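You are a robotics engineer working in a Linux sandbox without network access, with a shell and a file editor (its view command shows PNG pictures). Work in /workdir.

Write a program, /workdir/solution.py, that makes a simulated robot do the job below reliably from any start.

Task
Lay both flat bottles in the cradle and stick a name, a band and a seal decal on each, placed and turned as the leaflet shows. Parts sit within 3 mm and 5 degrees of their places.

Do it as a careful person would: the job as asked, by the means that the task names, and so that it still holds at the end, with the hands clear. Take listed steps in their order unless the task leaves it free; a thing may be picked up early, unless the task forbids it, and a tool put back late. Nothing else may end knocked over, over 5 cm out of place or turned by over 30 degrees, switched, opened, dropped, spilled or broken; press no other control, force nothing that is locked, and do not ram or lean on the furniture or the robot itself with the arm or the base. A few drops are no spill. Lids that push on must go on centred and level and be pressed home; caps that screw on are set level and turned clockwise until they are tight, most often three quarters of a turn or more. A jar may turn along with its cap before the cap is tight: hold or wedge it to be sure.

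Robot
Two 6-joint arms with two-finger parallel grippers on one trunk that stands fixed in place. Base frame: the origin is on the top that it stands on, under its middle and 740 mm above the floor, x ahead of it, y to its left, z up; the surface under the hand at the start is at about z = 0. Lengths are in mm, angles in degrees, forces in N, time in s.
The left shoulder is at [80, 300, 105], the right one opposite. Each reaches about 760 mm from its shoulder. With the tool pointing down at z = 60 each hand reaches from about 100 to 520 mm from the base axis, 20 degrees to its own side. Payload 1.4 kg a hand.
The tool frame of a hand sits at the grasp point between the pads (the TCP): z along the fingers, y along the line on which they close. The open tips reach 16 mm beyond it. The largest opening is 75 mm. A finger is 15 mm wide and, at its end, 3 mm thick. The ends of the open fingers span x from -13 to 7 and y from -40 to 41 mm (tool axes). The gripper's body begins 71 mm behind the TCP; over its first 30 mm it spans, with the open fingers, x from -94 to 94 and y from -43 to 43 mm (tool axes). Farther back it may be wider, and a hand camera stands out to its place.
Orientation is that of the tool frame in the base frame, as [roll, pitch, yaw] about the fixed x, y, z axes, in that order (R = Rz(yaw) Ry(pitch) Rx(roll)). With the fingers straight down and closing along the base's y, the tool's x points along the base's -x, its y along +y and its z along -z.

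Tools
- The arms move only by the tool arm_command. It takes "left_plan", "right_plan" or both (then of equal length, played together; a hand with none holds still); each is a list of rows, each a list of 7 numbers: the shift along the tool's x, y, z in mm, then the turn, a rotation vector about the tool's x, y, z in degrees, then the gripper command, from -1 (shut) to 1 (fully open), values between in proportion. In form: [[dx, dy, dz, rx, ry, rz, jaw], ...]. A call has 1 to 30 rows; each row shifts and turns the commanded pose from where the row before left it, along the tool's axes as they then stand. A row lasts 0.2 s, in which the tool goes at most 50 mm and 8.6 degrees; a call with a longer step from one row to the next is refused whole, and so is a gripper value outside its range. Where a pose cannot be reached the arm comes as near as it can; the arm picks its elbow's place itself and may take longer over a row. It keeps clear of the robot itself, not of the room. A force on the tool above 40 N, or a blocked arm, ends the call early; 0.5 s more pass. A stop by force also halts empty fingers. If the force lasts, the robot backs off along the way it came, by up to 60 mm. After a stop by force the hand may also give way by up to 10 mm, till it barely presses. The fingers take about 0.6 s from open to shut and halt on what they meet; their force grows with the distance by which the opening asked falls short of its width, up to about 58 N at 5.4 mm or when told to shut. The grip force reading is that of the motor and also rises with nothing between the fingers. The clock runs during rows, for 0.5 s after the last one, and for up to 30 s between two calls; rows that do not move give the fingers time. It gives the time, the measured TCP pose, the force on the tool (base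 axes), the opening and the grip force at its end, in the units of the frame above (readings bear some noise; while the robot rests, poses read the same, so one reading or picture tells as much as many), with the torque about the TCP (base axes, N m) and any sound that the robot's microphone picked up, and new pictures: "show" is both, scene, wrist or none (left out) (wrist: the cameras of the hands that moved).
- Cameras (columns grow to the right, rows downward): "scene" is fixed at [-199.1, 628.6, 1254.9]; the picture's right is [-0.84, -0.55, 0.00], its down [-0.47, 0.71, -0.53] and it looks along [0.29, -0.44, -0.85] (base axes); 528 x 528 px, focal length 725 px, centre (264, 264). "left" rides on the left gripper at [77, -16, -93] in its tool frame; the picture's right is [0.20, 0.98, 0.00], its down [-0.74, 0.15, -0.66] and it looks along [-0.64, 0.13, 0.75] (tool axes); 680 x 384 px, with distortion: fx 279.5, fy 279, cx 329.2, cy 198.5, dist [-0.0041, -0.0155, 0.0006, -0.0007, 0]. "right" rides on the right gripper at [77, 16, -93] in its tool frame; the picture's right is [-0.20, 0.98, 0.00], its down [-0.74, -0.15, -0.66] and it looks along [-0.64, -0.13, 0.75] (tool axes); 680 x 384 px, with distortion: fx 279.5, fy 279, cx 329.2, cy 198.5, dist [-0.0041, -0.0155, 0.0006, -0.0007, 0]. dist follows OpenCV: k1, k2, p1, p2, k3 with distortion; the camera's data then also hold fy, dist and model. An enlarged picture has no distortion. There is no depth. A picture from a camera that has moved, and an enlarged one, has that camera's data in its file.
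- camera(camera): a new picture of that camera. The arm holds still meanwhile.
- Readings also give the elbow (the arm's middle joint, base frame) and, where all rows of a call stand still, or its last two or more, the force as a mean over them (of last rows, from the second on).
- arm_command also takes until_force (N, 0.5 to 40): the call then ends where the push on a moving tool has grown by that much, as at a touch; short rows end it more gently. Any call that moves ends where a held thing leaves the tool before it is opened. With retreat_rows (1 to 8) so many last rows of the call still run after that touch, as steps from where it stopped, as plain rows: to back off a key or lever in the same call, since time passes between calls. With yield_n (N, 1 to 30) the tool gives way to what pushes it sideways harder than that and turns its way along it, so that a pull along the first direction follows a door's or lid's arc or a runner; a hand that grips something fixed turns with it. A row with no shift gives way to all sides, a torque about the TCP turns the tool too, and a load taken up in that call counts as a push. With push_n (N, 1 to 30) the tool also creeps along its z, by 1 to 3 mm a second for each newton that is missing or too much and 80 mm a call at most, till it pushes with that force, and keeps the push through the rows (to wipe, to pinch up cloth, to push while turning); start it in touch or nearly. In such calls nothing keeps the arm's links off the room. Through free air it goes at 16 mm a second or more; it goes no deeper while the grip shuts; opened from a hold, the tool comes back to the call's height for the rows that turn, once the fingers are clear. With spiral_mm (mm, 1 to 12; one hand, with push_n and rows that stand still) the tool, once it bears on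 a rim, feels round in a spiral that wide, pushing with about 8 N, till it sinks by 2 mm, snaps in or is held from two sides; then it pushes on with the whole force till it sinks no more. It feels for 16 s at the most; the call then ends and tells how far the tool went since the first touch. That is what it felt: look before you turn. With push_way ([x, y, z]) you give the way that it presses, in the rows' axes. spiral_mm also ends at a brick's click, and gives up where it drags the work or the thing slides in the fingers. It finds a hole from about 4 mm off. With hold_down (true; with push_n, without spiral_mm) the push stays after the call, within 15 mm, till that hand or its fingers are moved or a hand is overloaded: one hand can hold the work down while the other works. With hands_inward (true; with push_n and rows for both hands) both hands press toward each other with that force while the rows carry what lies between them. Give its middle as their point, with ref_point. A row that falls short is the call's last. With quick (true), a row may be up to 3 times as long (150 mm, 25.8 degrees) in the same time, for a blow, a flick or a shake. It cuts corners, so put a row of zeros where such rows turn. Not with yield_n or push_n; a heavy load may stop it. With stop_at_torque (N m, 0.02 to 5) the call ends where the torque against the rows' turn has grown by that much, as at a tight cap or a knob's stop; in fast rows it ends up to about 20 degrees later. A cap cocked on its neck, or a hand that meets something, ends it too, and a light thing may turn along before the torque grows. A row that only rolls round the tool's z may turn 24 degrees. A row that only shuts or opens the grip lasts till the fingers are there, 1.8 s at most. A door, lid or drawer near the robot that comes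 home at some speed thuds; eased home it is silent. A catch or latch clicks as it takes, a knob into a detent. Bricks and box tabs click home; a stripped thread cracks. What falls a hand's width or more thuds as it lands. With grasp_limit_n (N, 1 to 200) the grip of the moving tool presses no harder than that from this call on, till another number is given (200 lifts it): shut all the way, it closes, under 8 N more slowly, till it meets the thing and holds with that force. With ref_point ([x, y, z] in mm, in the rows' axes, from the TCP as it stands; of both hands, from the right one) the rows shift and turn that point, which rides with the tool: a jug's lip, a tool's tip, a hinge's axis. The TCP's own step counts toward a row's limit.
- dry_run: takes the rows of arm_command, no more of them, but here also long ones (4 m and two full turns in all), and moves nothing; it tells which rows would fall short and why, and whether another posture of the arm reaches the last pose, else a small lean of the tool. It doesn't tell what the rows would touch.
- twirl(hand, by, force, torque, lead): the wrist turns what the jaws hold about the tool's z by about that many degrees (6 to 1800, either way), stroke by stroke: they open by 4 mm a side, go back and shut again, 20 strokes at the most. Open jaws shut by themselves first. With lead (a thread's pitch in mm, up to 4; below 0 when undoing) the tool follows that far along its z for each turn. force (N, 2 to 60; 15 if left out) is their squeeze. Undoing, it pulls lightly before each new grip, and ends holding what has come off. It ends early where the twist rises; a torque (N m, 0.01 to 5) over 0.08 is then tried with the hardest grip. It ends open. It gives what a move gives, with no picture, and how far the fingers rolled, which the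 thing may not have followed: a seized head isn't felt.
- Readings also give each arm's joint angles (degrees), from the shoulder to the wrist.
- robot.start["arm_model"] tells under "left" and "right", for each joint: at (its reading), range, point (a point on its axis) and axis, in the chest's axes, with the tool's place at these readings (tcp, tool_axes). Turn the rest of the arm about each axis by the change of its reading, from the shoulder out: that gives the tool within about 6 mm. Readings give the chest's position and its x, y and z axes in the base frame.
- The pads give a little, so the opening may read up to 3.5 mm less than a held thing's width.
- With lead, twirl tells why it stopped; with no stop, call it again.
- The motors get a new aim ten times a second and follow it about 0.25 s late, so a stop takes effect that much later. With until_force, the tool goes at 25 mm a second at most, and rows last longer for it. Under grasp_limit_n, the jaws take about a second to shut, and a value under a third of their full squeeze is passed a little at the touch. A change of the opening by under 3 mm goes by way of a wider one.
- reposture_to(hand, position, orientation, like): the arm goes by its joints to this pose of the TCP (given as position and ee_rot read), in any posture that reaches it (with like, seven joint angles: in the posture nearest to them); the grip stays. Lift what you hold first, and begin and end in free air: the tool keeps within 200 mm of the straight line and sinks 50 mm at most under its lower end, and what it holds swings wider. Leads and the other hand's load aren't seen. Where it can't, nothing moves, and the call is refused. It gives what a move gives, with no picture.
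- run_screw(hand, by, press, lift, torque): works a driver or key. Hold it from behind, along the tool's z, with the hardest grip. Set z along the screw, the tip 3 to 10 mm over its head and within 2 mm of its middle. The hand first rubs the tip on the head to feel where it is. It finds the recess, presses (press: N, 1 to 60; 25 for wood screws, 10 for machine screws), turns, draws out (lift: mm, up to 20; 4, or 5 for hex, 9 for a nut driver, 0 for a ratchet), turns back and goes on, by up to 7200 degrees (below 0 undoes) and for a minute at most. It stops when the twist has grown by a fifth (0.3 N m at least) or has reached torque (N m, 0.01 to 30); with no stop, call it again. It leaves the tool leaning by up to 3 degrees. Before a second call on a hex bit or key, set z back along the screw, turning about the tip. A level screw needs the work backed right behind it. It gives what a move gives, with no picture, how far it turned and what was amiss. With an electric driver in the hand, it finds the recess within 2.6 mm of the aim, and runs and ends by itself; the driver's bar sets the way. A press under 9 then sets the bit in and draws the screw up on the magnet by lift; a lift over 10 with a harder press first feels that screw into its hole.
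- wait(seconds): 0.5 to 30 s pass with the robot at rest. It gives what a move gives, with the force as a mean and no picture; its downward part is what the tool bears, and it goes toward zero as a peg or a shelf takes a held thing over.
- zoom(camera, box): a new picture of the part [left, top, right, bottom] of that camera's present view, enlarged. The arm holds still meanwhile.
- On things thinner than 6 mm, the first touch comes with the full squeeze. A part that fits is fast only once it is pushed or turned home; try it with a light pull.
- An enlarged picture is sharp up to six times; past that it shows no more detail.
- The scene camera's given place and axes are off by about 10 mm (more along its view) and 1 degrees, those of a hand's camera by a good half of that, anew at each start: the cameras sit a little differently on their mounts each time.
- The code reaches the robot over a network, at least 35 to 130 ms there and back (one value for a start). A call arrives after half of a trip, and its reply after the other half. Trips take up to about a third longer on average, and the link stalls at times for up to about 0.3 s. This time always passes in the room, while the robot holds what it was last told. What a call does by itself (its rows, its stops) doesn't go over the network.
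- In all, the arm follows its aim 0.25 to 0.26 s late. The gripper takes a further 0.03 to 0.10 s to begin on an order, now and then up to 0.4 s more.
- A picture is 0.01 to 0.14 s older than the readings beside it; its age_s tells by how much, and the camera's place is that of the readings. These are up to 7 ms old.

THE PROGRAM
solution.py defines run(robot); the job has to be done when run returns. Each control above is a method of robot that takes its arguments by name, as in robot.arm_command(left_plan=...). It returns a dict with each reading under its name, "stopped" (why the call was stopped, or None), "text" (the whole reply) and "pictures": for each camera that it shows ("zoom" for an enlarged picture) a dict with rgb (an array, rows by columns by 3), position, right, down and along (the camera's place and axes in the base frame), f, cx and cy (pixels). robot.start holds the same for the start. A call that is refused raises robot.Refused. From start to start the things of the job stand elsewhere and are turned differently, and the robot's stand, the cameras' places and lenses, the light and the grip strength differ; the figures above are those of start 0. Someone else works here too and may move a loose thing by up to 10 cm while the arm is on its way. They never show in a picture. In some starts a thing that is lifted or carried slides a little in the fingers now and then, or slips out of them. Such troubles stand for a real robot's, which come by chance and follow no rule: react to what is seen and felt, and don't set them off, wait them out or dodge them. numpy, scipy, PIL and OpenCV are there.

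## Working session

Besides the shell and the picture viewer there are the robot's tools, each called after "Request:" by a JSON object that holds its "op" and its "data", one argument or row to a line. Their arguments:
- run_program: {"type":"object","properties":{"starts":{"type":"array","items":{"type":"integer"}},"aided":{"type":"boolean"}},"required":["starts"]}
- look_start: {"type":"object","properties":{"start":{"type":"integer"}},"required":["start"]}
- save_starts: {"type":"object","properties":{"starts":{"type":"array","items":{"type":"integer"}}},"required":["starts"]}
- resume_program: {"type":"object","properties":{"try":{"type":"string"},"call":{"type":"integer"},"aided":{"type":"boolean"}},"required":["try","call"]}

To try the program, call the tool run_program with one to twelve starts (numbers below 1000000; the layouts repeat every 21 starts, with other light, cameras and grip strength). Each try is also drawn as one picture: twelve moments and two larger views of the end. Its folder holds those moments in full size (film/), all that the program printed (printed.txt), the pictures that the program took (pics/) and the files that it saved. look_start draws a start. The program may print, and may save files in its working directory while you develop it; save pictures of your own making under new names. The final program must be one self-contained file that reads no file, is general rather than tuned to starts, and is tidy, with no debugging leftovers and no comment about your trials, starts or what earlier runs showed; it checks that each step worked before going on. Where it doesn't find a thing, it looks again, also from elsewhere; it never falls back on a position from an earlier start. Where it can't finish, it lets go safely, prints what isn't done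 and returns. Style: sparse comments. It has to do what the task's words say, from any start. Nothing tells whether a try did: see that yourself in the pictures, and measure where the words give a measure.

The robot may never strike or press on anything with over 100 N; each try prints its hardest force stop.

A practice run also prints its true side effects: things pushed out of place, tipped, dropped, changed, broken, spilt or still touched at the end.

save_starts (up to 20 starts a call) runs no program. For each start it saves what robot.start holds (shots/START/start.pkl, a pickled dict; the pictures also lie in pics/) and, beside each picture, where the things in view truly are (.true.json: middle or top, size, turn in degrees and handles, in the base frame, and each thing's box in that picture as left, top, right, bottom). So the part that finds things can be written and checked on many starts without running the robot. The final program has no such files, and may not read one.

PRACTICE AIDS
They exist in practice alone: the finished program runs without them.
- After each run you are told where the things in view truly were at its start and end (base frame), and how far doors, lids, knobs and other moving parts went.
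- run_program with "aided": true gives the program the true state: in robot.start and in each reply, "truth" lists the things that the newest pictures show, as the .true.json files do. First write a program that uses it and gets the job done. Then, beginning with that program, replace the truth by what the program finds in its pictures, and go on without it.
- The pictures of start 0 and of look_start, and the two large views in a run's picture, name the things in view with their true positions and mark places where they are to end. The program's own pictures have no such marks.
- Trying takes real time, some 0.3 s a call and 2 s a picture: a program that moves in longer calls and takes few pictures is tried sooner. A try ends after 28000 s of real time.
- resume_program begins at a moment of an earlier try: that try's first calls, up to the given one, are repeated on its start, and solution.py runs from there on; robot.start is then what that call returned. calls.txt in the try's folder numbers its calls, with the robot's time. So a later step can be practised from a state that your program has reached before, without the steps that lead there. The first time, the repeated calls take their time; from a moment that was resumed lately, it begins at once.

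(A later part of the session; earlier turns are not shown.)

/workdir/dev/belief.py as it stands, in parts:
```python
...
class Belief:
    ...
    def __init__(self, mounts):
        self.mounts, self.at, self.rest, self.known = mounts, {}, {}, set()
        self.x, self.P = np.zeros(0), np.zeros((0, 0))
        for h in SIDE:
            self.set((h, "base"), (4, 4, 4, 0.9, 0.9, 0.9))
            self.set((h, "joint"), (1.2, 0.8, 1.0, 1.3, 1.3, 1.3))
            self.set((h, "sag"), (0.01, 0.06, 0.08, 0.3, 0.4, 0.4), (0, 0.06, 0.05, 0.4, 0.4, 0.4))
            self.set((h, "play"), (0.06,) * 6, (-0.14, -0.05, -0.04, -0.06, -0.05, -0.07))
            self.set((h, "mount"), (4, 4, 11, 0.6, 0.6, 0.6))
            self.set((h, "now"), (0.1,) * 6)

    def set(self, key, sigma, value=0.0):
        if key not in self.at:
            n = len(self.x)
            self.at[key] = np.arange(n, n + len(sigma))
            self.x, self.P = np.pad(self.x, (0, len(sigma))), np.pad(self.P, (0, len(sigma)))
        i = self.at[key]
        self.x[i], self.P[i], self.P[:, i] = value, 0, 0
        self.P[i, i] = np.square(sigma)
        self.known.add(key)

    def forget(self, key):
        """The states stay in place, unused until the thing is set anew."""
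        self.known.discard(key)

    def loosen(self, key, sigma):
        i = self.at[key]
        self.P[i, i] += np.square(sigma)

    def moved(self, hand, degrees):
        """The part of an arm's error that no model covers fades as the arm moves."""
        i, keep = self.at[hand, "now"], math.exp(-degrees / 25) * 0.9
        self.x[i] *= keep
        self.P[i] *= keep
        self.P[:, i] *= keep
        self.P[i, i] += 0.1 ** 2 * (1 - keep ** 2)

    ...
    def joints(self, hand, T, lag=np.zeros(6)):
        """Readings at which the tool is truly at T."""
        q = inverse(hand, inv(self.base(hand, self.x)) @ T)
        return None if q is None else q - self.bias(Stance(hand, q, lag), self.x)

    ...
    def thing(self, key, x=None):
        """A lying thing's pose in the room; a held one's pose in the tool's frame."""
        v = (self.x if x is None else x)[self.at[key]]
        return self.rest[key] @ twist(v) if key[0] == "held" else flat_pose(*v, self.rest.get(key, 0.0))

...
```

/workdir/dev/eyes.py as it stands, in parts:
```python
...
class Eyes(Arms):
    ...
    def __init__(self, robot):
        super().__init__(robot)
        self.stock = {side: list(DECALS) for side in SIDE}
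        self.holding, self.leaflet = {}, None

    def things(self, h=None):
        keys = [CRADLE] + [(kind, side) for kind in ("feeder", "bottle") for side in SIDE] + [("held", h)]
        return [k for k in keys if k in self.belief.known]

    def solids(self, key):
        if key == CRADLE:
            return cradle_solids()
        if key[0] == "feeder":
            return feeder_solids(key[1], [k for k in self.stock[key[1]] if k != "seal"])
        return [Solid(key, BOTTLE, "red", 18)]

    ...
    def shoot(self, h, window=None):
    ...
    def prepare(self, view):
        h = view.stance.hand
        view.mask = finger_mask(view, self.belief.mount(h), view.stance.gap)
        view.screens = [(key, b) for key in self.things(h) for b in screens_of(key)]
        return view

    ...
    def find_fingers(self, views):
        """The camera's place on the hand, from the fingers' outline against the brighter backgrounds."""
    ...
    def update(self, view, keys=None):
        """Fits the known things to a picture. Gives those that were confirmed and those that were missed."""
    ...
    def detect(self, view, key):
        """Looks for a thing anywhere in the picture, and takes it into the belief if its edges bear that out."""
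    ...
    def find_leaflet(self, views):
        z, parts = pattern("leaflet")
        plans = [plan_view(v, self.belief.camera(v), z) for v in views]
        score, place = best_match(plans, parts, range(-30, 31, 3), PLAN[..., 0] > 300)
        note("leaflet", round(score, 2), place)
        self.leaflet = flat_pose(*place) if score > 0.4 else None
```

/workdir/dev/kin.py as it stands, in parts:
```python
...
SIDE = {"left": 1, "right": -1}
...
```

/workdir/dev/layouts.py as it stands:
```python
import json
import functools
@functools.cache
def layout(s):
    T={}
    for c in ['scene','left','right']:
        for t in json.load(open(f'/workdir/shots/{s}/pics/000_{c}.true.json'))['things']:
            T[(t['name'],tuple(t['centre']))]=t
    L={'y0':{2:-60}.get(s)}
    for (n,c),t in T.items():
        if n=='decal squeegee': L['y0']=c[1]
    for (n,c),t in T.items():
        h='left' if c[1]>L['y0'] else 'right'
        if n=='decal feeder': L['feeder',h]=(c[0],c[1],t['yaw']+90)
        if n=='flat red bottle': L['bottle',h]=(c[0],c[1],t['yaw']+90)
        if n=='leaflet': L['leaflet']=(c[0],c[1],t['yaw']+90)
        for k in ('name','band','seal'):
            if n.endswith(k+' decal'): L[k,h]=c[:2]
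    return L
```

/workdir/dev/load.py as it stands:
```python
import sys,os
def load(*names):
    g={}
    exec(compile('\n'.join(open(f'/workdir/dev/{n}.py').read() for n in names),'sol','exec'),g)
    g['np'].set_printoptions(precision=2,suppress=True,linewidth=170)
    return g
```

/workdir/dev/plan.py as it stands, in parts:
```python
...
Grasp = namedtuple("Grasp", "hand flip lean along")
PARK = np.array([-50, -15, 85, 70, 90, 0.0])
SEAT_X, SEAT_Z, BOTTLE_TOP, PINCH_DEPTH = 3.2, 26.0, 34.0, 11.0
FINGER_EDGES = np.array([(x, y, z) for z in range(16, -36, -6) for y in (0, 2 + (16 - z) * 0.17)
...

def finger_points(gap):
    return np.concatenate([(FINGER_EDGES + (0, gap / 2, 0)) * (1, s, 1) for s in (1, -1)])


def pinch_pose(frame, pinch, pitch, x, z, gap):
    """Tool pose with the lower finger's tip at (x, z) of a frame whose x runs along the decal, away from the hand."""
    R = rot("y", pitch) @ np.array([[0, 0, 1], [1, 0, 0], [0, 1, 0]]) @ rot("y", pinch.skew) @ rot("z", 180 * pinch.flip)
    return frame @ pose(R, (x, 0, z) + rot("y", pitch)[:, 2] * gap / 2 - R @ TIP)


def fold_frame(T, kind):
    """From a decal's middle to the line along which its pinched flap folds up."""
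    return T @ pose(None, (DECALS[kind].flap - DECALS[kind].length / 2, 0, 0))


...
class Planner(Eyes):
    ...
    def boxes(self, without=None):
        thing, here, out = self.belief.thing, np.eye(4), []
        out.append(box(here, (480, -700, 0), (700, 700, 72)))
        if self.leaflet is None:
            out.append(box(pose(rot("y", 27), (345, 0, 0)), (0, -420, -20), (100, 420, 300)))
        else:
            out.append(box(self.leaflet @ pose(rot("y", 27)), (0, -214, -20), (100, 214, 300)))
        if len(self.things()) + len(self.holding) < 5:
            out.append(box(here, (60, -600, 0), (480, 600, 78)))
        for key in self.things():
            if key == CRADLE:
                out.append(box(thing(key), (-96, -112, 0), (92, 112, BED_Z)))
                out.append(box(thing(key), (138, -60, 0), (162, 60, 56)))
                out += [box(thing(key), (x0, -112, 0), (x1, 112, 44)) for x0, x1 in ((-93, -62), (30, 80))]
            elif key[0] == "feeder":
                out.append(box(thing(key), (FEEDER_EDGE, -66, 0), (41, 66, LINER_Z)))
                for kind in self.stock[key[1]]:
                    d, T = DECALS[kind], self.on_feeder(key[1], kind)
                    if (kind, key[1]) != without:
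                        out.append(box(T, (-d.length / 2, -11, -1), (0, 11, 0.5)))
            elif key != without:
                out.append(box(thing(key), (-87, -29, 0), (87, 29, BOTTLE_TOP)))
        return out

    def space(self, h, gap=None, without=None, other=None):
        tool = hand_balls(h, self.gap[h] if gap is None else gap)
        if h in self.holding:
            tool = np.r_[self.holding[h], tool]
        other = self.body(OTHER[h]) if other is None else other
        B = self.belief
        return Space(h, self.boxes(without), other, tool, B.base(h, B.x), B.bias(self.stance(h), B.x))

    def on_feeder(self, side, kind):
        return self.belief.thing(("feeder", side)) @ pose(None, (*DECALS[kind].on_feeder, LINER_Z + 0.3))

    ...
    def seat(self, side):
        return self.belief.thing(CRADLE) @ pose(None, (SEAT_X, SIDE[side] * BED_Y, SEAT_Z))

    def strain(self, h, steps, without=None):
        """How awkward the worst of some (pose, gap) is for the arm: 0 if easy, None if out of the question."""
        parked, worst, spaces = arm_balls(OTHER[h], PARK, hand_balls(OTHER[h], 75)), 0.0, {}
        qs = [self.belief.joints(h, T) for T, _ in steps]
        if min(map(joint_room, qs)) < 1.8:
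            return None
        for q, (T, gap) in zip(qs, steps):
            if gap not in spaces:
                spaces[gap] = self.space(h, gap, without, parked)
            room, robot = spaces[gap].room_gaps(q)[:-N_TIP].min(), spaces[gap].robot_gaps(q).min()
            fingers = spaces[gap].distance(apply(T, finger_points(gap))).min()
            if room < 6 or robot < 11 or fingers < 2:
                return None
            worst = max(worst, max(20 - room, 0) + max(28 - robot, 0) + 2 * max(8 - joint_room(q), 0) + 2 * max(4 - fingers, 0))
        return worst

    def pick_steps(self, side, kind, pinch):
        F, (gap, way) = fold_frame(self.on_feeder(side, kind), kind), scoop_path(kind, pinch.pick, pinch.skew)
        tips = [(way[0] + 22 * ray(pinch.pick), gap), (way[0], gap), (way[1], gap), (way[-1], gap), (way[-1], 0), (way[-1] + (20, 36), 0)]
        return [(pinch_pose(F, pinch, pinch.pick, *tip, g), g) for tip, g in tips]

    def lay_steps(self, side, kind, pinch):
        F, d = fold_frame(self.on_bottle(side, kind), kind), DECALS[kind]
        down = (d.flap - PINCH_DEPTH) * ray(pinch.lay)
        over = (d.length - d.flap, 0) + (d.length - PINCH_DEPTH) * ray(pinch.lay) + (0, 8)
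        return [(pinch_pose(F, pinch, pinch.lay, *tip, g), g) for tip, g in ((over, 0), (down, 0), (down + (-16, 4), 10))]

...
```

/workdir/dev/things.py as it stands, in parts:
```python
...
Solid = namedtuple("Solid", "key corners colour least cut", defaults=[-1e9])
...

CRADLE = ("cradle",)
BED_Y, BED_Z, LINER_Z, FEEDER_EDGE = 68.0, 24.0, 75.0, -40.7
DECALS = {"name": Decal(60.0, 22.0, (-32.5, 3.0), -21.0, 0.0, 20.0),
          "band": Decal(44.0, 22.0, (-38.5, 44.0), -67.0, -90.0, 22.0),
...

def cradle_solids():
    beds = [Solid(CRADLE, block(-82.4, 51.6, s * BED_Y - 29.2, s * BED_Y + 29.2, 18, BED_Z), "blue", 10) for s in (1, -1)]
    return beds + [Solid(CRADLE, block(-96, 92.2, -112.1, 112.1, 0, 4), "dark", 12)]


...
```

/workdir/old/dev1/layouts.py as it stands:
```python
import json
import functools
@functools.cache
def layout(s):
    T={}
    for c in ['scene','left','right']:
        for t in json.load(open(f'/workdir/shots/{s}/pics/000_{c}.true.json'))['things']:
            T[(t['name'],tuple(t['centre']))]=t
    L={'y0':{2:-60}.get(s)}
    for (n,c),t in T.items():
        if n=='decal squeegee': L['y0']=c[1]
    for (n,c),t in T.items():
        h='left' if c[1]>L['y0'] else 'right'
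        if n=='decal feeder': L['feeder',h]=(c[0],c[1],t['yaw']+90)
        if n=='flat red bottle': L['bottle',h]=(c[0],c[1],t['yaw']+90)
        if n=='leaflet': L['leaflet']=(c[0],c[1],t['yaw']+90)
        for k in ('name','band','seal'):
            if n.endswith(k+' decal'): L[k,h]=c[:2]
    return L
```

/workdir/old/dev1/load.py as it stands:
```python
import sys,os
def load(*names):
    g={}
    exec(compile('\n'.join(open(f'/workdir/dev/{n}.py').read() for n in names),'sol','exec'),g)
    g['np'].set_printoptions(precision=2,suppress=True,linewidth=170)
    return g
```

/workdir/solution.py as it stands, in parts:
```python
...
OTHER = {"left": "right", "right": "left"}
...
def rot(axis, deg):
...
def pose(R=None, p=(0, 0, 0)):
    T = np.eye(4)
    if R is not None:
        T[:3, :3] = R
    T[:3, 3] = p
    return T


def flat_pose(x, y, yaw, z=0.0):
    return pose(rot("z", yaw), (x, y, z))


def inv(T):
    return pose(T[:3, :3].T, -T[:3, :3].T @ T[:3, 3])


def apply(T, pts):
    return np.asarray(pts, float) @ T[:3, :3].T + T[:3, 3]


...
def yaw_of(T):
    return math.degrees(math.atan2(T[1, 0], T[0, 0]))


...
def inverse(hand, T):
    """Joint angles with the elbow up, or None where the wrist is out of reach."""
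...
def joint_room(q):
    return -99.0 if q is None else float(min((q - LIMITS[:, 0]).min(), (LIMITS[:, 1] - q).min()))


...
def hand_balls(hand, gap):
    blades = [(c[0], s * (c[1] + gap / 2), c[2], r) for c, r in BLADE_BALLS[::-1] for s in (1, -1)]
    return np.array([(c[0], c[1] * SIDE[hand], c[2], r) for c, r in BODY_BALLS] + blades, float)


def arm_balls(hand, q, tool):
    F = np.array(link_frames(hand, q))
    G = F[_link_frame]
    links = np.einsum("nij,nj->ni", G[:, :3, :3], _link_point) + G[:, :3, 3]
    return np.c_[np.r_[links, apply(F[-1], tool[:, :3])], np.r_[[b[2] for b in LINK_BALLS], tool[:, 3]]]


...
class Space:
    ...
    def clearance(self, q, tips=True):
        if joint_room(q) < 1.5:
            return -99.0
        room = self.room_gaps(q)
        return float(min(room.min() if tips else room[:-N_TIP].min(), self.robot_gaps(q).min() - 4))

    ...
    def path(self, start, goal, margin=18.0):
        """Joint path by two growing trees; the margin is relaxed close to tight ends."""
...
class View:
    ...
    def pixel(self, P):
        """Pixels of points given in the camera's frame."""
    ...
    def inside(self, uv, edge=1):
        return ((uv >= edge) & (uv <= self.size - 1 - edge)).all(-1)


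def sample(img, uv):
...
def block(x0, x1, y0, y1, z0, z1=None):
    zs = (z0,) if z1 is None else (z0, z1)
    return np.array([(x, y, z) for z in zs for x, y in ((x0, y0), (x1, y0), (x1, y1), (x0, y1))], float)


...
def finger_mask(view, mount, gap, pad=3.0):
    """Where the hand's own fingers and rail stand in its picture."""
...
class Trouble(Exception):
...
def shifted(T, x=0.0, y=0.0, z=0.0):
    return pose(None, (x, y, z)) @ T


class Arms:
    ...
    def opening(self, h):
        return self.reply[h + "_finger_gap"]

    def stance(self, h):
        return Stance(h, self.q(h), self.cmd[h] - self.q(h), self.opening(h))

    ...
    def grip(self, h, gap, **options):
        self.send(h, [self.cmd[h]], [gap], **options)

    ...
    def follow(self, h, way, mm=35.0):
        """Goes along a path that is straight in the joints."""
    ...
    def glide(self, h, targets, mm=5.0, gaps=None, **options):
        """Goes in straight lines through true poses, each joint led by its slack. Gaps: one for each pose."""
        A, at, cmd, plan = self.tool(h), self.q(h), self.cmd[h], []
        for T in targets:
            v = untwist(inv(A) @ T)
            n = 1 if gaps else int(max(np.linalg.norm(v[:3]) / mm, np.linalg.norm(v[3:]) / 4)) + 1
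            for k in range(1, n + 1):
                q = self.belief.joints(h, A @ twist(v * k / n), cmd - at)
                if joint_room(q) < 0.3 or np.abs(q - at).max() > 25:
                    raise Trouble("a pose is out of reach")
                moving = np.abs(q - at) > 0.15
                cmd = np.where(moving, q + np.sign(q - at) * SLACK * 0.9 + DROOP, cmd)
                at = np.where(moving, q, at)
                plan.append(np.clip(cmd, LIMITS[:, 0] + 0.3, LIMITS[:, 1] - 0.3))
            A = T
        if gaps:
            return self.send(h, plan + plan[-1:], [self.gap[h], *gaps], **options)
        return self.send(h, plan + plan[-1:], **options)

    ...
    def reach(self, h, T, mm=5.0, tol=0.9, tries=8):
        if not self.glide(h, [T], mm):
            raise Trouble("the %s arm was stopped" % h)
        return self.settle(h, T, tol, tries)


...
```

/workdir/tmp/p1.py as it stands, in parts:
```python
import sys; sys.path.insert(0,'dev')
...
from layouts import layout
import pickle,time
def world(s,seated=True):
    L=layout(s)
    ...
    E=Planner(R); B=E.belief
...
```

```bash
cd /workdir && cat > tmp/p2.py <<'E'
exec(open('tmp/p1.py').read().split("if __name__")[0])
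def rng(v): return f'{min(v)}..{max(v)}' if v else '-'
for s,side,kind in [(3,'left','band'),(9,'left','band'),(15,'left','band'),(5,'right','seal'),(8,'right','seal'),(11,'right','seal')]:
    E=world(s)
    for h in SIDE:
        E.stock[h]=['band','seal'] if kind=='band' else ['seal']
    print(s,side,kind)
    for h in SIDE:
      for flip in (0,1):
        out=''
        for skew in range(-90,91,15):
            P=Pinch(h,flip,skew,0,0)
            a=[p for p in range(0,91,5) if E.strain(h,[(T,min(g,75)) for T,g in E.pick_steps(side,kind,P._replace(pick=p))] if p<85 else [(pinch_pose(fold_frame(E.on_feeder(side,kind),kind),P,p,-24,-6,20),20)],(kind,side)) is not None]
            b=[p for p in range(15,116,5) if E.strain(h,E.lay_steps(side,kind,P._replace(lay=p)),(kind,side)) is not None]
            if a or b: out+=f' [{skew}] {rng(a)}/{rng(b)}'
        print('  ',h[0],flip,out)
E
python tmp/p2.py
```

```text
3 left band
   l 0  [-30] -/75..90 [-15] -/40..95 [0] -/30..95 [15] -/30..40
   l 1  [-30] -/45..90 [-15] -/45..95 [0] -/35..95 [15] -/35..50 [30] -/30..30
   r 0  [-30] -/90..105 [-15] -/85..115 [0] -/80..115
   r 1  [-30] -/90..115 [-15] -/85..115 [0] -/80..115 [30] 40..80/- [45] 50..80/- [60] 80..80/-
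9 left band
   l 0  [-30] -/75..90 [-15] -/35..95 [0] -/35..95 [15] -/30..40
   l 1  [-30] -/40..90 [-15] -/40..95 [0] -/35..95 [15] -/35..50
   r 0  [-30] -/90..105 [-15] -/85..115 [0] -/80..115
   r 1  [-30] -/90..115 [-15] -/85..115 [0] -/80..115 [45] 45..80/- [60] 55..80/-
15 left band
   l 0  [-30] -/75..90 [-15] -/30..95 [0] -/30..95 [15] -/30..40
   l 1  [-30] -/40..90 [-15] -/40..95 [0] -/35..95 [15] -/35..50 [30] -/30..30
   r 0  [-30] -/90..105 [-15] -/85..115 [0] -/80..115 [30] 25..25/-
   r 1  [-30] -/90..115 [-15] -/85..115 [0] -/80..115 [15] 40..40/- [30] 45..80/- [45] 35..80/- [60] 25..80/-
5 right seal
   l 0  [-60] 75..80/- [-45] 80..80/- [-15] -/70..85 [0] -/30..90 [15] -/35..95 [30] -/45..100
   l 1  [-30] -/50..75 [-15] -/35..80 [0] -/30..90 [15] -/35..90 [30] -/45..95 [45] -/65..100
   r 0  [0] -/75..90 [15] -/70..115 [30] -/60..115
   r 1  [-30] -/100..115 [-15] 80..80/85..115 [0] -/75..115 [15] -/70..115 [30] -/65..115 [45] -/65..110
8 right seal
   l 0  [-15] -/90..90 [0] -/30..95 [15] -/35..100 [30] -/45..105
   l 1  [-30] -/45..75 [-15] -/35..85 [0] -/30..95 [15] -/35..95 [30] -/45..100 [45] -/65..105
   r 0  [0] -/80..105 [15] -/70..115 [30] -/65..115
   r 1  [-30] -/100..115 [-15] -/85..115 [0] -/80..115 [15] -/75..115 [30] -/70..115 [45] -/100..110
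11 right seal
   l 0  [-45] 40..80/- [-30] 30..80/- [-15] -/90..90 [0] -/30..95 [15] -/35..100 [30] -/45..105
   l 1  [-30] -/45..75 [-15] -/35..85 [0] -/30..95 [15] -/35..95 [30] -/45..100 [45] -/65..105
   r 0  [0] -/80..105 [15] -/70..115 [30] -/65..115
   r 1  [-30] -/100..115 [-15] -/85..115 [0] -/80..115 [15] -/75..115 [30] -/70..115 [45] -/100..110
```

```bash
cd /workdir && python - <<'E'
import pickle,numpy as np
D=pickle.load(open('runs/029_start21/data.pkl','rb'))
for d in D['data'][3:5]:
    p=d[5]; print(d[0],{k:(np.round(v,3).tolist() if k!='rgb' and not isinstance(v,str) and v is not None else '') for k,v in p.items()})
import cv2; print(cv2.__version__)
E
grep -n "press\|dab\|push_n" -i tmp/exp_pinch.py | head; head -5 runs/025_start4/calls.txt; tail -3 runs/025_start4/calls.txt; ls runs/023_start4 runs/025_start4; sed -n '/^def run/,$p' runs/023_start4/solution.py 2>/dev/null | head -50
```

```text
survey {'position': [236.5, 49.9, 356.9], 'right': [-0.833, 0.427, -0.351], 'down': [0.44, 0.897, 0.048], 'along': [0.335, -0.115, -0.935], 'f': 279.5, 'cx': 329.2, 'cy': 198.5, 'fy': 279.0, 'dist': [-0.004, -0.016, 0.001, -0.001, 0.0], 'model': '', 'age_s': 0.028, 'rgb': ''}
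finger {'position': [248.4, 57.4, 344.9], 'right': [-0.833, 0.429, -0.35], 'down': [0.441, 0.896, 0.05], 'along': [0.335, -0.113, -0.935], 'f': 571.0, 'cx': 264.6, 'cy': 224.9, 'age_s': 0.015, 'rgb': ''}
4.12.0
2:    np.set_printoptions(precision=2,suppress=True,linewidth=170)
1 2.2 s arm_command
2 3.0 s reposture_to
3 3.7 s reposture_to
4 4.5 s reposture_to
5 5.2 s reposture_to
64 56.7 s arm_command
65 57.6 s arm_command
66 58.6 s arm_command
runs/023_start4:
calls.txt
film
film.png
pics
printed.txt
s8.pkl
solution.py

runs/025_start4:
calls.txt
film
film.png
pics
printed.txt
solution.py
def run(robot):
    np.set_printoptions(precision=2,suppress=True,linewidth=170)
    rig=Rig(robot); load_state(rig,'/workdir/runs/015_start4/s7.pkl'); B=rig.belief
    h,o='left','right'
    F=flat_pose(167.5,8,0)
    P=lambda x,z,y=0: tip_pose(F,x,y,z,90)
    tg=apply(F,(-22,0,66))
    def Z(tag):
        rig.send(h,[rig.cmd[h]]*3); r=rig.zoom(o,tg,40)
        print(tag,[(t['centre'],t['yaw']) for t in r['truth'] if ('name d' in t['name'] or 'bottle' in t['name']) and t['centre'][1]>-50], apply(inv(F)@rig.tool(h),TIP), rig.r[h+'_mean force'], [l for l in rig.r['text'].split('\n') if not l.startswith(('left','right','chest','t:'))])
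    rig.line(h,pose(None,(0,0,30))@rig.tool(h),gap=0)
    rig.line(h,P(-21,85)); rig.line(h,P(-21,65),mm=5); rig.settle(h,P(-21,65)); Z('over')
    def shift(v,mm=2):
        T=rig.cmd[h]; n=int(np.linalg.norm(v)/mm)+1; rig.send(h,[pose(None,np.array(v)*k/n)@T for k in range(1,n+1)])
    shift((0,0,-16)); Z('press')
    for k in range(4):
        shift((0,-6,0)); Z('drag')
    rig.line(h,P(-21,80),mm=5); Z('up')
    save_state(rig,'s8')
```

```bash
cd /workdir && python - <<'E'
s=open('dev/belief.py').read()
s=s.replace('''        self.x, self.P = np.zeros(0), np.zeros((0, 0))
''','''        self.x, self.P, self.prior = np.zeros(0), np.zeros((0, 0)), np.zeros(0)
''')
s=s.replace('''            self.x, self.P = np.pad(self.x, (0, len(sigma))), np.pad(self.P, (0, len(sigma)))
        i = self.at[key]
        self.x[i], self.P[i], self.P[:, i] = value, 0, 0
        self.P[i, i] = np.square(sigma)
        self.known.add(key)
''','''            self.x, self.P, self.prior = (np.pad(a, (0, len(sigma))) for a in (self.x, self.P, self.prior))
        i = self.at[key]
        self.x[i], self.P[i], self.P[:, i] = value, 0, 0
        self.P[i, i], self.prior[i] = np.square(sigma), sigma if key[0] in SIDE else 30
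        self.known.add(key)

    def doubt(self, keep):
        """Keeps only this share of what the pictures have told, before they are gone through again."""
        P = np.linalg.inv(keep * np.linalg.inv(self.P) + (1 - keep) * np.diag(self.prior ** -2))
        self.P = (P + P.T) / 2
''')
open('dev/belief.py','w').write(s)
s=open('dev/things.py').read()
s=s.replace('''def cradle_solids():
    beds = [Solid(CRADLE, block(-82.4, 51.6, s * BED_Y - 29.2, s * BED_Y + 29.2, 18, BED_Z), "blue", 10) for s in (1, -1)]
''','''def cradle_solids(free):
    beds = [Solid(CRADLE, block(-82.4, 51.6, -29.2, 29.2, 18, BED_Z) + (0, SIDE[s] * BED_Y, 0), "blue", 10) for s in free]
''')
open('dev/things.py','w').write(s)
s=open('dev/eyes.py').read()
s=s.replace('''            return cradle_solids()
''','''            return cradle_solids([side for side in SIDE if not self.belief.rest.get(("bottle", side))])
''')
open('dev/eyes.py','w').write(s)
s=open('dev/plan.py').read()
s=s.replace('''        if len(self.things()) + len(self.holding) < 5:
''','''        if any(key not in self.belief.known and key != without for key in THINGS):
''')
s+='''
    def grasp_pose(self, bottle, grasp):
        R = rot("y", 180 + grasp.lean) @ rot("z", 180 * grasp.flip)
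        return bottle @ pose(R, (grasp.along, 0, 22.5))

    def grasp_strain(self, key, bottle, grasp):
        T = self.grasp_pose(bottle, grasp)
        return self.strain(grasp.hand, [(T, 75), (shifted(T, z=HOVER), 75)], key)

    def choose_grasp(self, key, goal):
        options = []
        for h, flip, lean, along in itertools.product(SIDE, (0, 1), range(-36, 37, 9), (-10, -30, 8)):
            grasp = Grasp(h, flip, lean, along)
            cost = 0.25 * abs(lean) + 0.5 * abs(along + 10) + 4 * flip + 3 * (h != key[1])
            for place in (self.belief.thing(key), goal):
                strain = self.grasp_strain(key, place, grasp)
                if strain is None:
                    break
                cost += strain
            else:
                options.append((cost, grasp))
        return sorted(options)

    def viewpoint(self, h, points, dist, steep=50, away=()):
        """Joints from which the hand's camera has the points in sight, if possible not from the places `away`."""
        mount, lens, middle, options = self.belief.mount(h), self.lens[h], points.mean(0), []
        mask, now, rng = finger_mask(lens, mount, self.gap[h], 4), self.q(h), self.rng
        for _ in range(3000):
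            tilt, far = rng.uniform(0, steep), rng.uniform(0.85, 1.3)
            D = rot("z", rng.uniform(0, 360)) @ rot("y", 180 - tilt)
            R = D @ rot("z", rng.uniform(0, 360)) @ rot("x", rng.uniform(-25, 8)) @ rot("y", rng.uniform(-22, 22))
            C = pose(R, middle - D[:, 2] * far * dist)
            q = inverse(h, C @ inv(mount))
            if joint_room(q) > 4:
                uv = lens.pixel(apply(inv(C), points))
                seen = (lens.inside(uv, 12) & (sample(mask, uv) < 0.5)).mean()
                crowd = sum(max(0.0, 1 - np.linalg.norm(C[:3, 3] - p) / (0.6 * dist)) for p in away)
                options.append((150 * (1 - seen) + 0.7 * tilt + 0.1 * np.abs(q - now).max() + 40 * abs(far - 1) + 80 * crowd, C))
        space = self.space(h, other=parked_balls(OTHER[h]))
        for cost, C in sorted(options, key=lambda o: o[0]):
            q = self.belief.joints(h, C @ inv(mount))
            if joint_room(q) > 3 and space.clearance(q) > 24:
                return cost, h, q
        return np.inf, h, None
'''
s=s.replace('''arm_balls(OTHER[h], PARK, hand_balls(OTHER[h], 75)), 0.0, {}''','''parked_balls(OTHER[h]), 0.0, {}''')
s=s.replace('''SEAT_X, SEAT_Z, BOTTLE_TOP, PINCH_DEPTH = 3.2, 26.0, 34.0, 11.0''','''SEAT_X, SEAT_Z, BOTTLE_TOP, HOVER, PINCH_DEPTH = 3.2, 26.0, 34.0, 42.0, 11.0''')
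s=s.replace('''def finger_points(gap):''','''def parked_balls(hand):
    return arm_balls(hand, PARK, hand_balls(hand, 75))


def finger_points(gap):''')
s=s.replace('''        if h in self.holding:
            tool = np.r_[self.holding[h], tool]
''','''        if h in self.holding:
            tool, without = np.r_[self.holding[h][1], tool], self.holding[h][0]
''')
open('dev/plan.py','w').write(s)
s=open('dev/things.py').read()
s=s.replace('''CRADLE = ("cradle",)
''','''CRADLE = ("cradle",)
THINGS = [CRADLE] + [(kind, side) for kind in ("feeder", "bottle") for side in SIDE]
''')
open('dev/things.py','w').write(s)
s=open('dev/eyes.py').read()
s=s.replace('''        keys = [CRADLE] + [(kind, side) for kind in ("feeder", "bottle") for side in SIDE] + [("held", h)]
        return [k for k in keys if k in self.belief.known]''','''        return [k for k in THINGS + [("held", h)] if k in self.belief.known]''')
s=s.replace("self.holding, self.leaflet = {}, None","self.holding, self.leaflet, self.rng = {}, None, np.random.default_rng(0)")
open('dev/eyes.py','w').write(s)
E
cat > dev/scout.py <<'E'


# ---------------------------------------------------------------- going about and looking round

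def patch(T, a, b, z=30.0):
    return apply(T, [(i * a, j * b, z) for i in np.linspace(-1, 1, 5) for j in np.linspace(-1, 1, 5)])


def area(x, y, a=130, b=130):
    return patch(flat_pose(x, y, 0), a, b)


class Scout(Planner):
    """Moves the arms through the room, one at a time, and finds the things."""

    def travel(self, h, goal):
        if goal is not PARK:
            self.park(OTHER[h])
        if h in self.adrift:
            self.cmd[h] = self.q(h)
        for margin in (22.0, 12.0):
            way = self.space(h).path(self.cmd[h], goal, margin)
            if way is not None:
                if not self.follow(h, way):
                    raise Trouble("the %s arm was stopped on its way" % h)
                return
        raise Trouble("there is no free way for the %s arm" % h)

    def travel_to(self, h, T):
        q = self.belief.joints(h, T)
        if joint_room(q) < 0.5:
            raise Trouble("a pose is out of reach")
        self.travel(h, q)

    def park(self, h):
        if np.abs(self.q(h) - PARK).max() > 5:
            self.travel(h, PARK)

    def look_at(self, points, dist, hands=SIDE, steep=50, away=()):
        options = [self.viewpoint(h, points, dist, steep, away) for h in hands]
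        _, h, q = min(options, key=lambda o: o[0] + 15 * (np.abs(self.q(o[1]) - PARK).max() < 5))
        if q is None:
            raise Trouble("there is no place to look from")
        self.travel(h, q)
        return self.shoot(h)

    def scan(self, view, keys=THINGS):
        self.update(self.prepare(view))
        for key in keys:
            if key not in self.belief.known:
                self.detect(view, key)

    def replay(self, views):
        for view in views:
            self.belief.moved(view.stance.hand, 90)
            self.scan(view)

    def survey(self):
        for h in SIDE:
            self.follow(h, [self.cmd[h], np.array([self.cmd[h][0], -12, 93, 83, 90, 0])])
            self.park(h)
        views = {}
        for h, s in SIDE.items():
            areas = [area(160, 470 * s, 110, 70), area(280, 380 * s), area(250, 200 * s), area(230, 30 * s, 150)]
            views[h] = [self.look_at(points, 330, [h]) for points in areas]
            while not self.find_fingers(views[h]):
                if len(views[h]) > 7:
                    raise Trouble("the %s fingers can't be made out" % h)
                views[h].append(self.look_at(area(280, self.rng.uniform(100, 450) * s, 60, 60), 260, [h]))
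            self.replay(views[h][::-1])
        self.find_leaflet(views["left"] + views["right"])
        for key in THINGS:
            if key not in self.belief.known:
                self.search(key)
        for h in ("right", "left"):
            places = []
            for _ in range(2):
                views[h].append(self.look_at(self.extent(CRADLE), 230, [h], away=places))
                self.update(views[h][-1])
                places.append(views[h][-1].told[:3, 3])
        self.belief.doubt(0.08)
        for h in ("right", "left"):
            self.find_fingers(views[h])
            self.replay(views[h])

    def extent(self, key):
        size = {"cradle": (85, 100, BED_Z), "feeder": (55, 66, LINER_Z), "bottle": (92, 34, BOTTLE_TOP)}[key[0]]
        return patch(self.belief.thing(key), *size)

    def search(self, key, near=None):
        self.belief.forget(key)
        s = SIDE.get(key[-1], 0)
        areas = [area(270, 350 * s), area(160, 470 * s, 110, 90), area(240, 180 * s), area(340, 480 * s), area(200, 40 * s)]
        places = []
        for points in ([] if near is None else [area(*near)]) + areas * 2:
            view = self.look_at(points, 330, away=places)
            self.scan(view, [key])
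            if key in self.belief.known:
                return view
            places.append(view.told[:3, 3])
        raise Trouble("the %s can't be found" % " ".join(key[::-1]))

    def locate(self, key, hands=SIDE, away=()):
        """Takes a close look at a thing, and looks for it anew if it isn't where it was."""
        for _ in range(3):
            if key not in self.belief.known:
                self.search(key)
            view = self.look_at(self.extent(key), 200, hands, 40, away)
            if self.confirm(view, key):
                return view
            away = [*away, view.told[:3, 3]]
            if key not in self.belief.known:
                self.search(key, self.belief.thing(key)[:2, 3])
        raise Trouble("the %s can't be made out" % " ".join(key[::-1]))

    def confirm(self, view, key):
        found, missed = self.update(view)
        if key in missed and key != CRADLE:
            self.belief.forget(key)
            self.detect(view, key)
        return key in found
E
cat > dev/bottles.py <<'E'


# ---------------------------------------------------------------- the bottles

BOTTLE_BALLS = np.array([(x, y, 17, 19) for x in range(-72, 60, 22) for y in (-13, 13)] + [(75, 0, 17, 16)], float)


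class Loader(Scout):
    """Lays the bottles in the cradle."""

    def seat_error(self, side):
        D = inv(self.seat(side)) @ self.belief.thing(("bottle", side))
        return np.r_[D[:3, 3], yaw_of(D)]

    def load(self, side):
        key = ("bottle", side)
        for attempt in range(7):
            try:
                self.locate(key)
                note("seat error", side, self.seat_error(side))
                if (np.abs(self.seat_error(side)) < (1.6 if attempt < 4 else 2.5, 2, 1, 2)).all():
                    return
                options = self.choose_grasp(key, self.seat(side))
                if not options:
                    raise Trouble("no grasp fits")
                grasp = options[0][1]
                note("grasp", options[0])
                self.take_bottle(key, grasp)
                self.put_bottle(key, grasp.hand, lambda: self.seat(side))
            except Trouble as trouble:
                note("TROUBLE", trouble)
                self.free_hands()
        raise Trouble("the %s bottle doesn't lie in the cradle" % side)

    def take_bottle(self, key, grasp):
        h, held = grasp.hand, ("held", grasp.hand)

        def goal(z=0.0):
            return shifted(self.grasp_pose(self.belief.thing(key), grasp), z=z)

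        self.park(OTHER[h])
        self.grip(h, 75)
        self.travel_to(h, goal(HOVER))
        for height in (HOVER, HOVER, 0):
            self.reach(h, goal(height), 6, 1.5, 3)
            if not self.confirm(self.shoot(h), key):
                raise Trouble("the bottle isn't where it was")
        if self.reach(h, goal(), 4, 1.5, 4) > 4:
            raise Trouble("the hand doesn't get down to the bottle")
        self.grip(h, 0, grasp_limit_n=200)
        if not 52 < self.opening(h) < 61:
            raise Trouble("the bottle wasn't grasped")
        seen, aimed = inv(self.tool(h)) @ self.belief.thing(key), inv(self.grasp_pose(np.eye(4), grasp))
        x, _, z = (inv(aimed) @ seen)[:3, 3]
        self.belief.rest[held] = aimed @ pose(None, (x, 0, z))
        self.belief.set(held, (1.5, 0.4, 1.5, 0.6, 1.5, 0.6))
        self.belief.rest[key] = 0.0
        self.belief.forget(key)
        self.holding[h] = key, np.c_[apply(self.belief.thing(held), BOTTLE_BALLS[:, :3]), BOTTLE_BALLS[:, 3]]
        if not self.glide(h, [shifted(self.tool(h), z=HOVER)], 8):
            raise Trouble("the bottle couldn't be lifted")
        self.check_hold(h)

    def check_hold(self, h):
        """Looks where the bottle sits in the fingers, and where the hand is."""
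        view, held = self.shoot(h), ("held", h)
        for slide in (0.5, 4, 10):
            if self.opening(h) < 50:
                break
            self.belief.loosen(held, (slide, 0.05, slide, 0.05, slide, 0.05))
            if held in self.update(view)[0]:
                note("held", self.belief.x[self.belief.at[held]])
                self.holding[h][1][:, :3] = apply(self.belief.thing(held), BOTTLE_BALLS[:, :3])
                return
        raise Trouble("the bottle isn't held as it should be")

    def put_bottle(self, key, h, place):
        held = ("held", h)

        def goal(x, z):
            return place() @ pose(None, (x, 0, z)) @ inv(self.belief.thing(held))

        self.travel_to(h, goal(3, HOVER))
        for x, z, tol in ((3, HOVER - 10, 2), (3, 22, 0.9), (1, 3, 0.9)):
            self.check_hold(h)
            self.reach(h, goal(x, z), 4, tol, 5)
        self.check_hold(h)
        self.reach(h, goal(0, 0), 2, 0.8, 5)
        B, T = self.belief, self.tool(h) @ self.belief.thing(held)
        self.grip(h, 75)
        del self.holding[h]
        B.forget(held)
        B.set(key, (1.5, 1.5, 1), (T[0, 3], T[1, 3], yaw_of(T)))
        B.rest[key] = place()[2, 3]
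        self.glide(h, [shifted(self.tool(h), z=HOVER)], 8)

    def free_hands(self):
        """Lets go and rises from wherever a step has failed."""
        for h in SIDE:
            if h in self.holding:
                self.grip(h, 75)
                del self.holding[h]
                self.belief.forget(("held", h))
            for _ in range(6):
                if self.space(h).clearance(self.q(h)) > 15:
                    break
                try:
                    self.glide(h, [shifted(self.tool(h), z=12)], 6)
                except Trouble:
                    break
E
cat > dev/devtools.py <<'E'


def note(*a):
    print(*a)


def dump(name, obj):
    import pickle

    class P(pickle.Pickler):
        def persistent_id(self, o):
            return o.__name__ if isinstance(o, type) and o in (Belief, View, Stance, globals().get("Pinch"), globals().get("Grasp"), globals().get("Print")) else None
    with open(name + ".pkl", "wb") as f:
        P(f).dump(obj)


def undump(path):
    import pickle

    class U(pickle.Unpickler):
        def persistent_load(self, n):
            return globals()[n]
    return U(open(path, "rb")).load()


class Counter:
    def __init__(self, robot, n=0):
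        self._r, self.n, self.truth = robot, n, {}

    def __getattr__(self, k):
        a = getattr(self._r, k)
        if k in ("start", "Refused"):
            return a

        def f(**kw):
            self.n += 1
            r = a(**kw)
            self.truth = r.get("truth") or self.truth
            return r
        return f


def checkpoint(job, name):
    job.reply = job.robot.wait(seconds=0.5)
    d = {k: v for k, v in job.__dict__.items() if k not in ("robot", "reply")}
    dump(name, (job.robot.n, d))
    print("CHECKPOINT", name, job.robot.n, "t", job.reply["t"])


def restore(cls, robot, path):
    n, d = undump(path)
    job = cls.__new__(cls)
    job.__dict__.update(d)
    job.robot, job.reply = Counter(robot, n), robot.start
    return job


def truth(job, word):
    return [(t["name"][:10], t["centre"], t["yaw"], t["tilt"]) for t in job.robot.truth if word in t["name"] and "carton" not in t["name"]]


np.set_printoptions(precision=2, suppress=True, linewidth=170)
E
cat > mk.sh <<'E'
cd /workdir; for f in kin room cam edge things belief move eyes plan scout bottles $EXTRA devtools; do cat dev/$f.py; done > solution.py; cat tmp/exp.py >> solution.py; python -m pyflakes solution.py 2>/dev/null | head
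E
cat > tmp/exp.py <<'E'
def run(robot):
    import time
    J=Loader(Counter(robot)); t=time.process_time()
    J.survey(); checkpoint(J,'survey'); print('cpu',time.process_time()-t)
    for k in THINGS: print(k,J.belief.x[J.belief.at[k]])
    for side in SIDE:
        J.load(side); print(truth(J,'bottle'))
    checkpoint(J,'bottles'); print('cpu',time.process_time()-t)
E
sh mk.sh; cat > tmp/p3.py <<'E'
exec(open('tmp/p1.py').read().split("if __name__")[0])
for s in range(20):
    E=world(s,False); t=time.time()
    print(s,[(lambda o:(round(o[0][0]),tuple(o[0][1]),len(o)) if o else None)(E.choose_grasp(('bottle',h),E.seat(h))) for h in SIDE],round(time.time()-t,1))
E
python tmp/p3.py
```

```text
0 [(0, ('left', 0, 0, -10), 13), (0, ('right', 0, 0, -10), 16)] 0.4
1 [(0, ('left', 0, 0, -10), 12), (0, ('right', 0, 0, -10), 36)] 0.5
2 [(0, ('left', 0, 0, -10), 16), (0, ('right', 0, 0, -10), 35)] 0.5
3 [(0, ('left', 0, 0, -10), 16), (0, ('right', 0, 0, -10), 18)] 0.4
4 [(0, ('left', 0, 0, -10), 15), (0, ('right', 0, 0, -10), 30)] 0.5
5 [(0, ('left', 0, 0, -10), 18), (2, ('right', 0, -9, -10), 30)] 0.5
6 [(0, ('left', 0, 0, -10), 33), (0, ('right', 0, 0, -10), 16)] 0.5
7 [(2, ('left', 0, 9, -10), 15), (1, ('right', 0, 0, -10), 35)] 0.5
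8 [(0, ('left', 0, 0, -10), 10), (2, ('right', 0, -9, -10), 11)] 0.3
9 [(2, ('left', 0, 9, -10), 11), (22, ('right', 0, 9, 8), 3)] 0.3
10 [(2, ('left', 0, 0, -10), 11), (0, ('right', 0, 0, -10), 17)] 0.3
11 [(0, ('left', 0, 0, -10), 36), (0, ('right', 0, 0, -10), 19)] 0.6
12 [(0, ('left', 0, 0, -10), 16), (0, ('right', 0, 0, -10), 32)] 0.5
13 [(0, ('left', 0, 0, -10), 33), (9, ('right', 0, -9, -10), 7)] 0.5
14 [(0, ('left', 0, 0, -10), 35), (0, ('right', 0, 0, -10), 15)] 0.5
15 [(2, ('left', 0, 9, -10), 16), (0, ('right', 0, 0, -10), 21)] 0.4
16 [(0, ('left', 0, 0, -10), 29), (0, ('right', 0, 0, -10), 15)] 0.5
17 [(0, ('left', 0, 0, -10), 12), (0, ('right', 0, 0, -10), 12)] 0.3
18 [(0, ('left', 0, 0, -10), 18), (0, ('right', 0, 0, -10), 20)] 0.5
19 [(7, ('left', 0, 9, -10), 7), (17, ('right', 0, -9, -10), 6)] 0.3
```

Request:
{"op": "run_program", "data": {
  "starts": [4,9],
  "aided": true
}}

```text
start 4: the program ran to its end; ended at 178 s after 120 calls; force stops 0; side effects: none; picture: runs/030_start4/film.png
truly, at the start (base frame, mm): flat red bottle middle [314.0, 345.0, 17.0], turned -78.0 degrees; band decal middle [194.0, 223.0, 75.0], turned -4.0 degrees; name decal middle [197.0, 182.0, 75.0], turned -94.0 degrees; blue seal decal middle [187.0, 138.0, 75.0], turned -4.0 degrees; flat red bottle middle [270.0, -455.0, 17.0], turned -71.0 degrees; band decal middle [266.0, -183.0, 75.0], turned -7.0 degrees; name decal middle [267.0, -225.0, 75.0], turned -97.0 degrees; green seal decal middle [255.0, -269.0, 75.0], turned -7.0 degrees; decal feeder middle [299.0, -232.0, 38.0], turned -97.0 degrees; name decal carton middle [560.0, -390.0, 35.0], turned -87.0 degrees; decal feeder middle [229.0, 176.0, 38.0], turned -94.0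 degrees; leaflet middle [512.0, -58.0, 133.0], turned -87.0 degrees; decal squeegee middle [315.0, -60.0, 30.0], turned -90.0 degrees; seal decal carton middle [550.0, -565.0, 35.0], turned -95.0 degrees
truly, at the end (base frame, mm): flat red bottle middle [168.0, 9.0, 43.0], turned -90.0 degrees; band decal middle [194.0, 223.0, 75.0], turned -4.0 degrees; flat red bottle middle [168.0, -127.0, 43.0], turned -90.0 degrees; band decal middle [266.0, -183.0, 75.0], turned -7.0 degrees; name decal middle [267.0, -225.0, 75.0], turned -97.0 degrees; green seal decal middle [255.0, -269.0, 75.0], turned -7.0 degrees; decal feeder middle [299.0, -232.0, 38.0], turned -97.0 degrees; decal squeegee middle [315.0, -60.0, 30.0], turned -90.0 degrees; leaflet middle [512.0, -58.0, 133.0], turned -87.0 degrees; decal feeder middle [229.0, 176.0, 38.0], turned -94.0 degrees; name decal carton middle [560.0, -390.0, 35.0], turned -87.0 degrees
3  0.2 -0.4  0.5  0.1  0.3]
  fit {('cradle',): [117, 171], ('feeder', 'left'): [188, 216], ('feeder', 'right'): [44, 55], ('held', 'left'): [103, 112]} 1.5
held [-0.19  0.01  0.   -0.1   0.01  0.04]
  settle 4 [-0.5  0.5 -0.2  0.5  0.4 -0. ]
  fit {('cradle',): [103, 132], ('feeder', 'left'): [186, 214], ('feeder', 'right'): [23, 29], ('held', 'left'): [97, 112]} 1.8
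held [-0.23 -0.01  0.06 -0.13  0.01  0.06]
  settle 1 [ 0.2  0.1  0.1 -0.1 -0.   0.4]
  fit {('cradle',): [127, 179], ('feeder', 'right'): [123, 132], ('bottle', 'left'): [113, 117]} 0.7
seat error left [ 0.33  0.33  0.   -0.21]
[('flat red b', [168.0, 9.0, 43.0], -90.0, 90), ('flat red b', [270.0, -455.0, 17.0], -71.0, 90)]
  fit {('bottle', 'right'): [155, 171]} 7.3
seat error right [ 102.79 -325.03  -26.     18.55]
grasp (0.0, Grasp(hand='right', flip=0, lean=0, along=-10))
  settle 0 [-0.8  0.5 -0.2 -0.1 -0.2  0.2]
  fit {('feeder', 'right'): [53, 61], ('bottle', 'right'): [131, 140]} 7.2
  settle 0 [-0.4 -0.3 -0.6 -0.2  0.  -0.3]
  fit {('feeder', 'right'): [56, 61], ('bottle', 'right'): [130, 138]} 1.5
  settle 2 [-0.2  0.2 -0.1  0.2 -0.1 -0.2]
  fit {('feeder', 'right'): [23, 32], ('bottle', 'right'): [138, 167]} 4.6
  settle 0 [-0.1 -0.3  0.5 -0.1 -0.  -0.3]
  fit {('feeder', 'right'): [64, 70], ('held', 'right'): [100, 126]} 0.8
held [ 0.1  -0.01 -0.12  0.05 -0.03  0.19]
  fit {('cradle',): [9, 22], ('feeder', 'right'): [14, 35], ('bottle', 'left'): [63, 111], ('held', 'right'): [59, 126]} 3.1
held [-0.18 -0.06 -0.38  0.07  0.15  0.23]
  settle 1 [-0.4  0.   1.2 -0.1  0.1  0. ]
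  fit {('cradle',): [11, 23], ('feeder', 'right'): [10, 20], ('bottle', 'left'): [65, 108], ('held', 'right'): [67, 125]} 2.3
held [-0.51 -0.09 -0.61  0.09  0.33  0.24]
  settle 5 [-0.1 -0.2  0.6  0.1 -0.1  0.1]
  fit {('cradle',): [12, 22], ('feeder', 'right'): [3, 11], ('bottle', 'left'): [74, 104], ('held', 'right'): [65, 125]} 1.2
held [-0.56 -0.09 -0.66  0.11  0.35  0.27]
  settle 5 [ 0.3  0.5 -2.2  0.5 -1.2 -0.3]
  fit {('cradle',): [10, 25], ('feeder', 'right'): [4, 7], ('bottle', 'left'): [84, 100], ('held', 'right'): [49, 124]} 1.8
held [-0.84 -0.08 -0.66  0.08  0.76  0.25]
  settle 5 [-0.4  0.  -3.8  0.2 -1.3 -0.4]
  fit {('cradle',): [44, 108], ('feeder', 'right'): [111, 134], ('bottle', 'right'): [146, 172]} 4.0
seat error right [ 1.21  0.11  0.   -0.13]
[('flat red b', [168.0, 9.0, 43.0], -90.0, 90), ('flat red b', [168.0, -127.0, 43.0], -90.0, 90)]
CHECKPOINT bottles 120 t 178.4
cpu 21.978533511

start 9: the program ran to its end; ended at 195 s after 130 calls; force stops 0; side effects: none; picture: runs/030_start9/film.png
truly, at the start (base frame, mm): flat red bottle middle [248.0, 301.0, 17.0], turned -88.0 degrees; band decal middle [121.0, 226.0, 75.0], turned -2.0 degrees; name decal middle [125.0, 185.0, 75.0], turned -92.0 degrees; blue seal decal middle [118.0, 140.0, 75.0], turned -2.0 degrees; flat red bottle middle [318.0, -441.0, 17.0], turned -92.0 degrees; band decal middle [278.0, -254.0, 75.0], turned -17.0 degrees; name decal middle [272.0, -295.0, 75.0], turned -107.0 degrees; green seal decal middle [253.0, -336.0, 75.0], turned -17.0 degrees; decal feeder middle [302.0, -307.0, 38.0], turned -107.0 degrees; name decal carton middle [560.0, -390.0, 35.0], turned -87.0 degrees; decal squeegee middle [315.0, -60.0, 30.0], turned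 -90.0 degrees; decal feeder middle [158.0, 181.0, 38.0], turned -92.0 degrees; leaflet middle [530.0, -30.0, 133.0], turned -88.0 degrees; seal decal carton middle [550.0, -565.0, 35.0], turned -95.0 degrees
truly, at the end (base frame, mm): flat red bottle middle [169.0, 8.0, 43.0], turned -90.0 degrees; band decal middle [121.0, 226.0, 75.0], turned -2.0 degrees; name decal middle [125.0, 185.0, 75.0], turned -92.0 degrees; blue seal decal middle [118.0, 140.0, 75.0], turned -2.0 degrees; flat red bottle middle [169.0, -127.0, 43.0], turned -90.0 degrees; band decal middle [278.0, -254.0, 75.0], turned -17.0 degrees; name decal middle [272.0, -295.0, 75.0], turned -107.0 degrees; green seal decal middle [253.0, -336.0, 75.0], turned -17.0 degrees; decal squeegee middle [315.0, -60.0, 30.0], turned -90.0 degrees; decal feeder middle [302.0, -307.0, 38.0], turned -107.0 degrees; decal feeder middle [158.0, 181.0, 38.0], turned -92.0 degrees; leaflet middle [530.0, -30.0, 133.0], turned -88.0 degrees
', 'left'): [111, 137], ('bottle', 'right'): [15, 20]} 4.3
seat error left [ 0.24  0.37  0.   -0.14]
[('flat red b', [169.0, 8.0, 43.0], -90.0, 90), ('flat red b', [318.0, -441.0, 17.0], -92.0, 90)]
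  fit {('bottle', 'right'): [183, 188]} 1.7
seat error right [ 150.09 -310.58  -26.     -1.8 ]
grasp (np.float64(22.722459135742778), Grasp(hand='right', flip=0, lean=9, along=8))
  settle 1 [-0.2 -0.4 -0.1 -0.   0.1 -0.1]
  fit {('feeder', 'right'): [66, 67], ('bottle', 'right'): [145, 145]} 1.6
  settle 0 [-0.3 -0.2 -0.2 -0.2  0.2 -0.1]
  fit {('feeder', 'right'): [67, 68], ('bottle', 'right'): [144, 144]} 1.1
  settle 0 [ 0.1 -0.8 -0.9 -0.3  0.2  0.2]
  fit {('feeder', 'right'): [14, 15], ('bottle', 'right'): [153, 162]} 4.8
  settle 1 [-0.8 -0.5 -0.3 -0.1  0.1  0.2]
  fit {('feeder', 'right'): [47, 53], ('held', 'right'): [105, 116]} 2.5
held [-0.84  0.    0.06  0.03  0.64  0.04]
  fit {('cradle',): [1, 61], ('feeder', 'right'): [68, 91], ('bottle', 'left'): [28, 73], ('held', 'right'): [107, 117]} 2.5
  fit {('feeder', 'right'): [68, 91], ('bottle', 'left'): [30, 73], ('held', 'right'): [107, 117]} 2.4
held [-0.98  0.06  0.24 -0.01  0.55  0.08]
  settle 3 [-0.7 -1.7  0.4 -0.2  0.3 -0. ]
  fit {('cradle',): [1, 23], ('feeder', 'right'): [60, 83], ('bottle', 'left'): [29, 80], ('held', 'right'): [106, 116]} 0.9
  fit {('feeder', 'right'): [60, 83], ('bottle', 'left'): [28, 80], ('held', 'right'): [107, 117]} 0.9
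held [-1.05  0.09  0.31  0.    0.48  0.12]
  settle 5 [-0.6  0.8  0.2  0.   0.1  0.2]
  fit {('cradle',): [9, 23], ('feeder', 'right'): [53, 77], ('bottle', 'left'): [16, 63], ('held', 'right'): [107, 116]} 1.1
  fit {('cradle',): [10, 23], ('feeder', 'right'): [53, 77], ('held', 'right'): [107, 116]} 0.8
held [-1.09  0.11  0.32  0.05  0.46  0.15]
  settle 5 [-1.2  0.3  0.2  0.   0.3  0.1]
  fit {('cradle',): [9, 55], ('feeder', 'right'): [25, 36], ('bottle', 'left'): [8, 43], ('held', 'right'): [110, 117]} 0.4
  fit {('feeder', 'right'): [25, 35], ('bottle', 'left'): [8, 43], ('held', 'right'): [108, 117]} 0.4
  fit {('feeder', 'right'): [25, 35], ('held', 'right'): [108, 117]} 0.2
held [-1.    0.11  0.33  0.08  0.39  0.15]
  settle 5 [-0.2 -0.2 -1.4  0.6 -0.2 -0.2]
  fit {('cradle',): [63, 116], ('feeder', 'right'): [62, 79], ('bottle', 'right'): [140, 161]} 0.9
seat error right [ 0.48  0.46  0.   -0.04]
[('flat red b', [169.0, 8.0, 43.0], -90.0, 90), ('flat red b', [169.0, -127.0, 43.0], -90.0, 90)]
CHECKPOINT bottles 130 t 195.0
cpu 29.548873893
```

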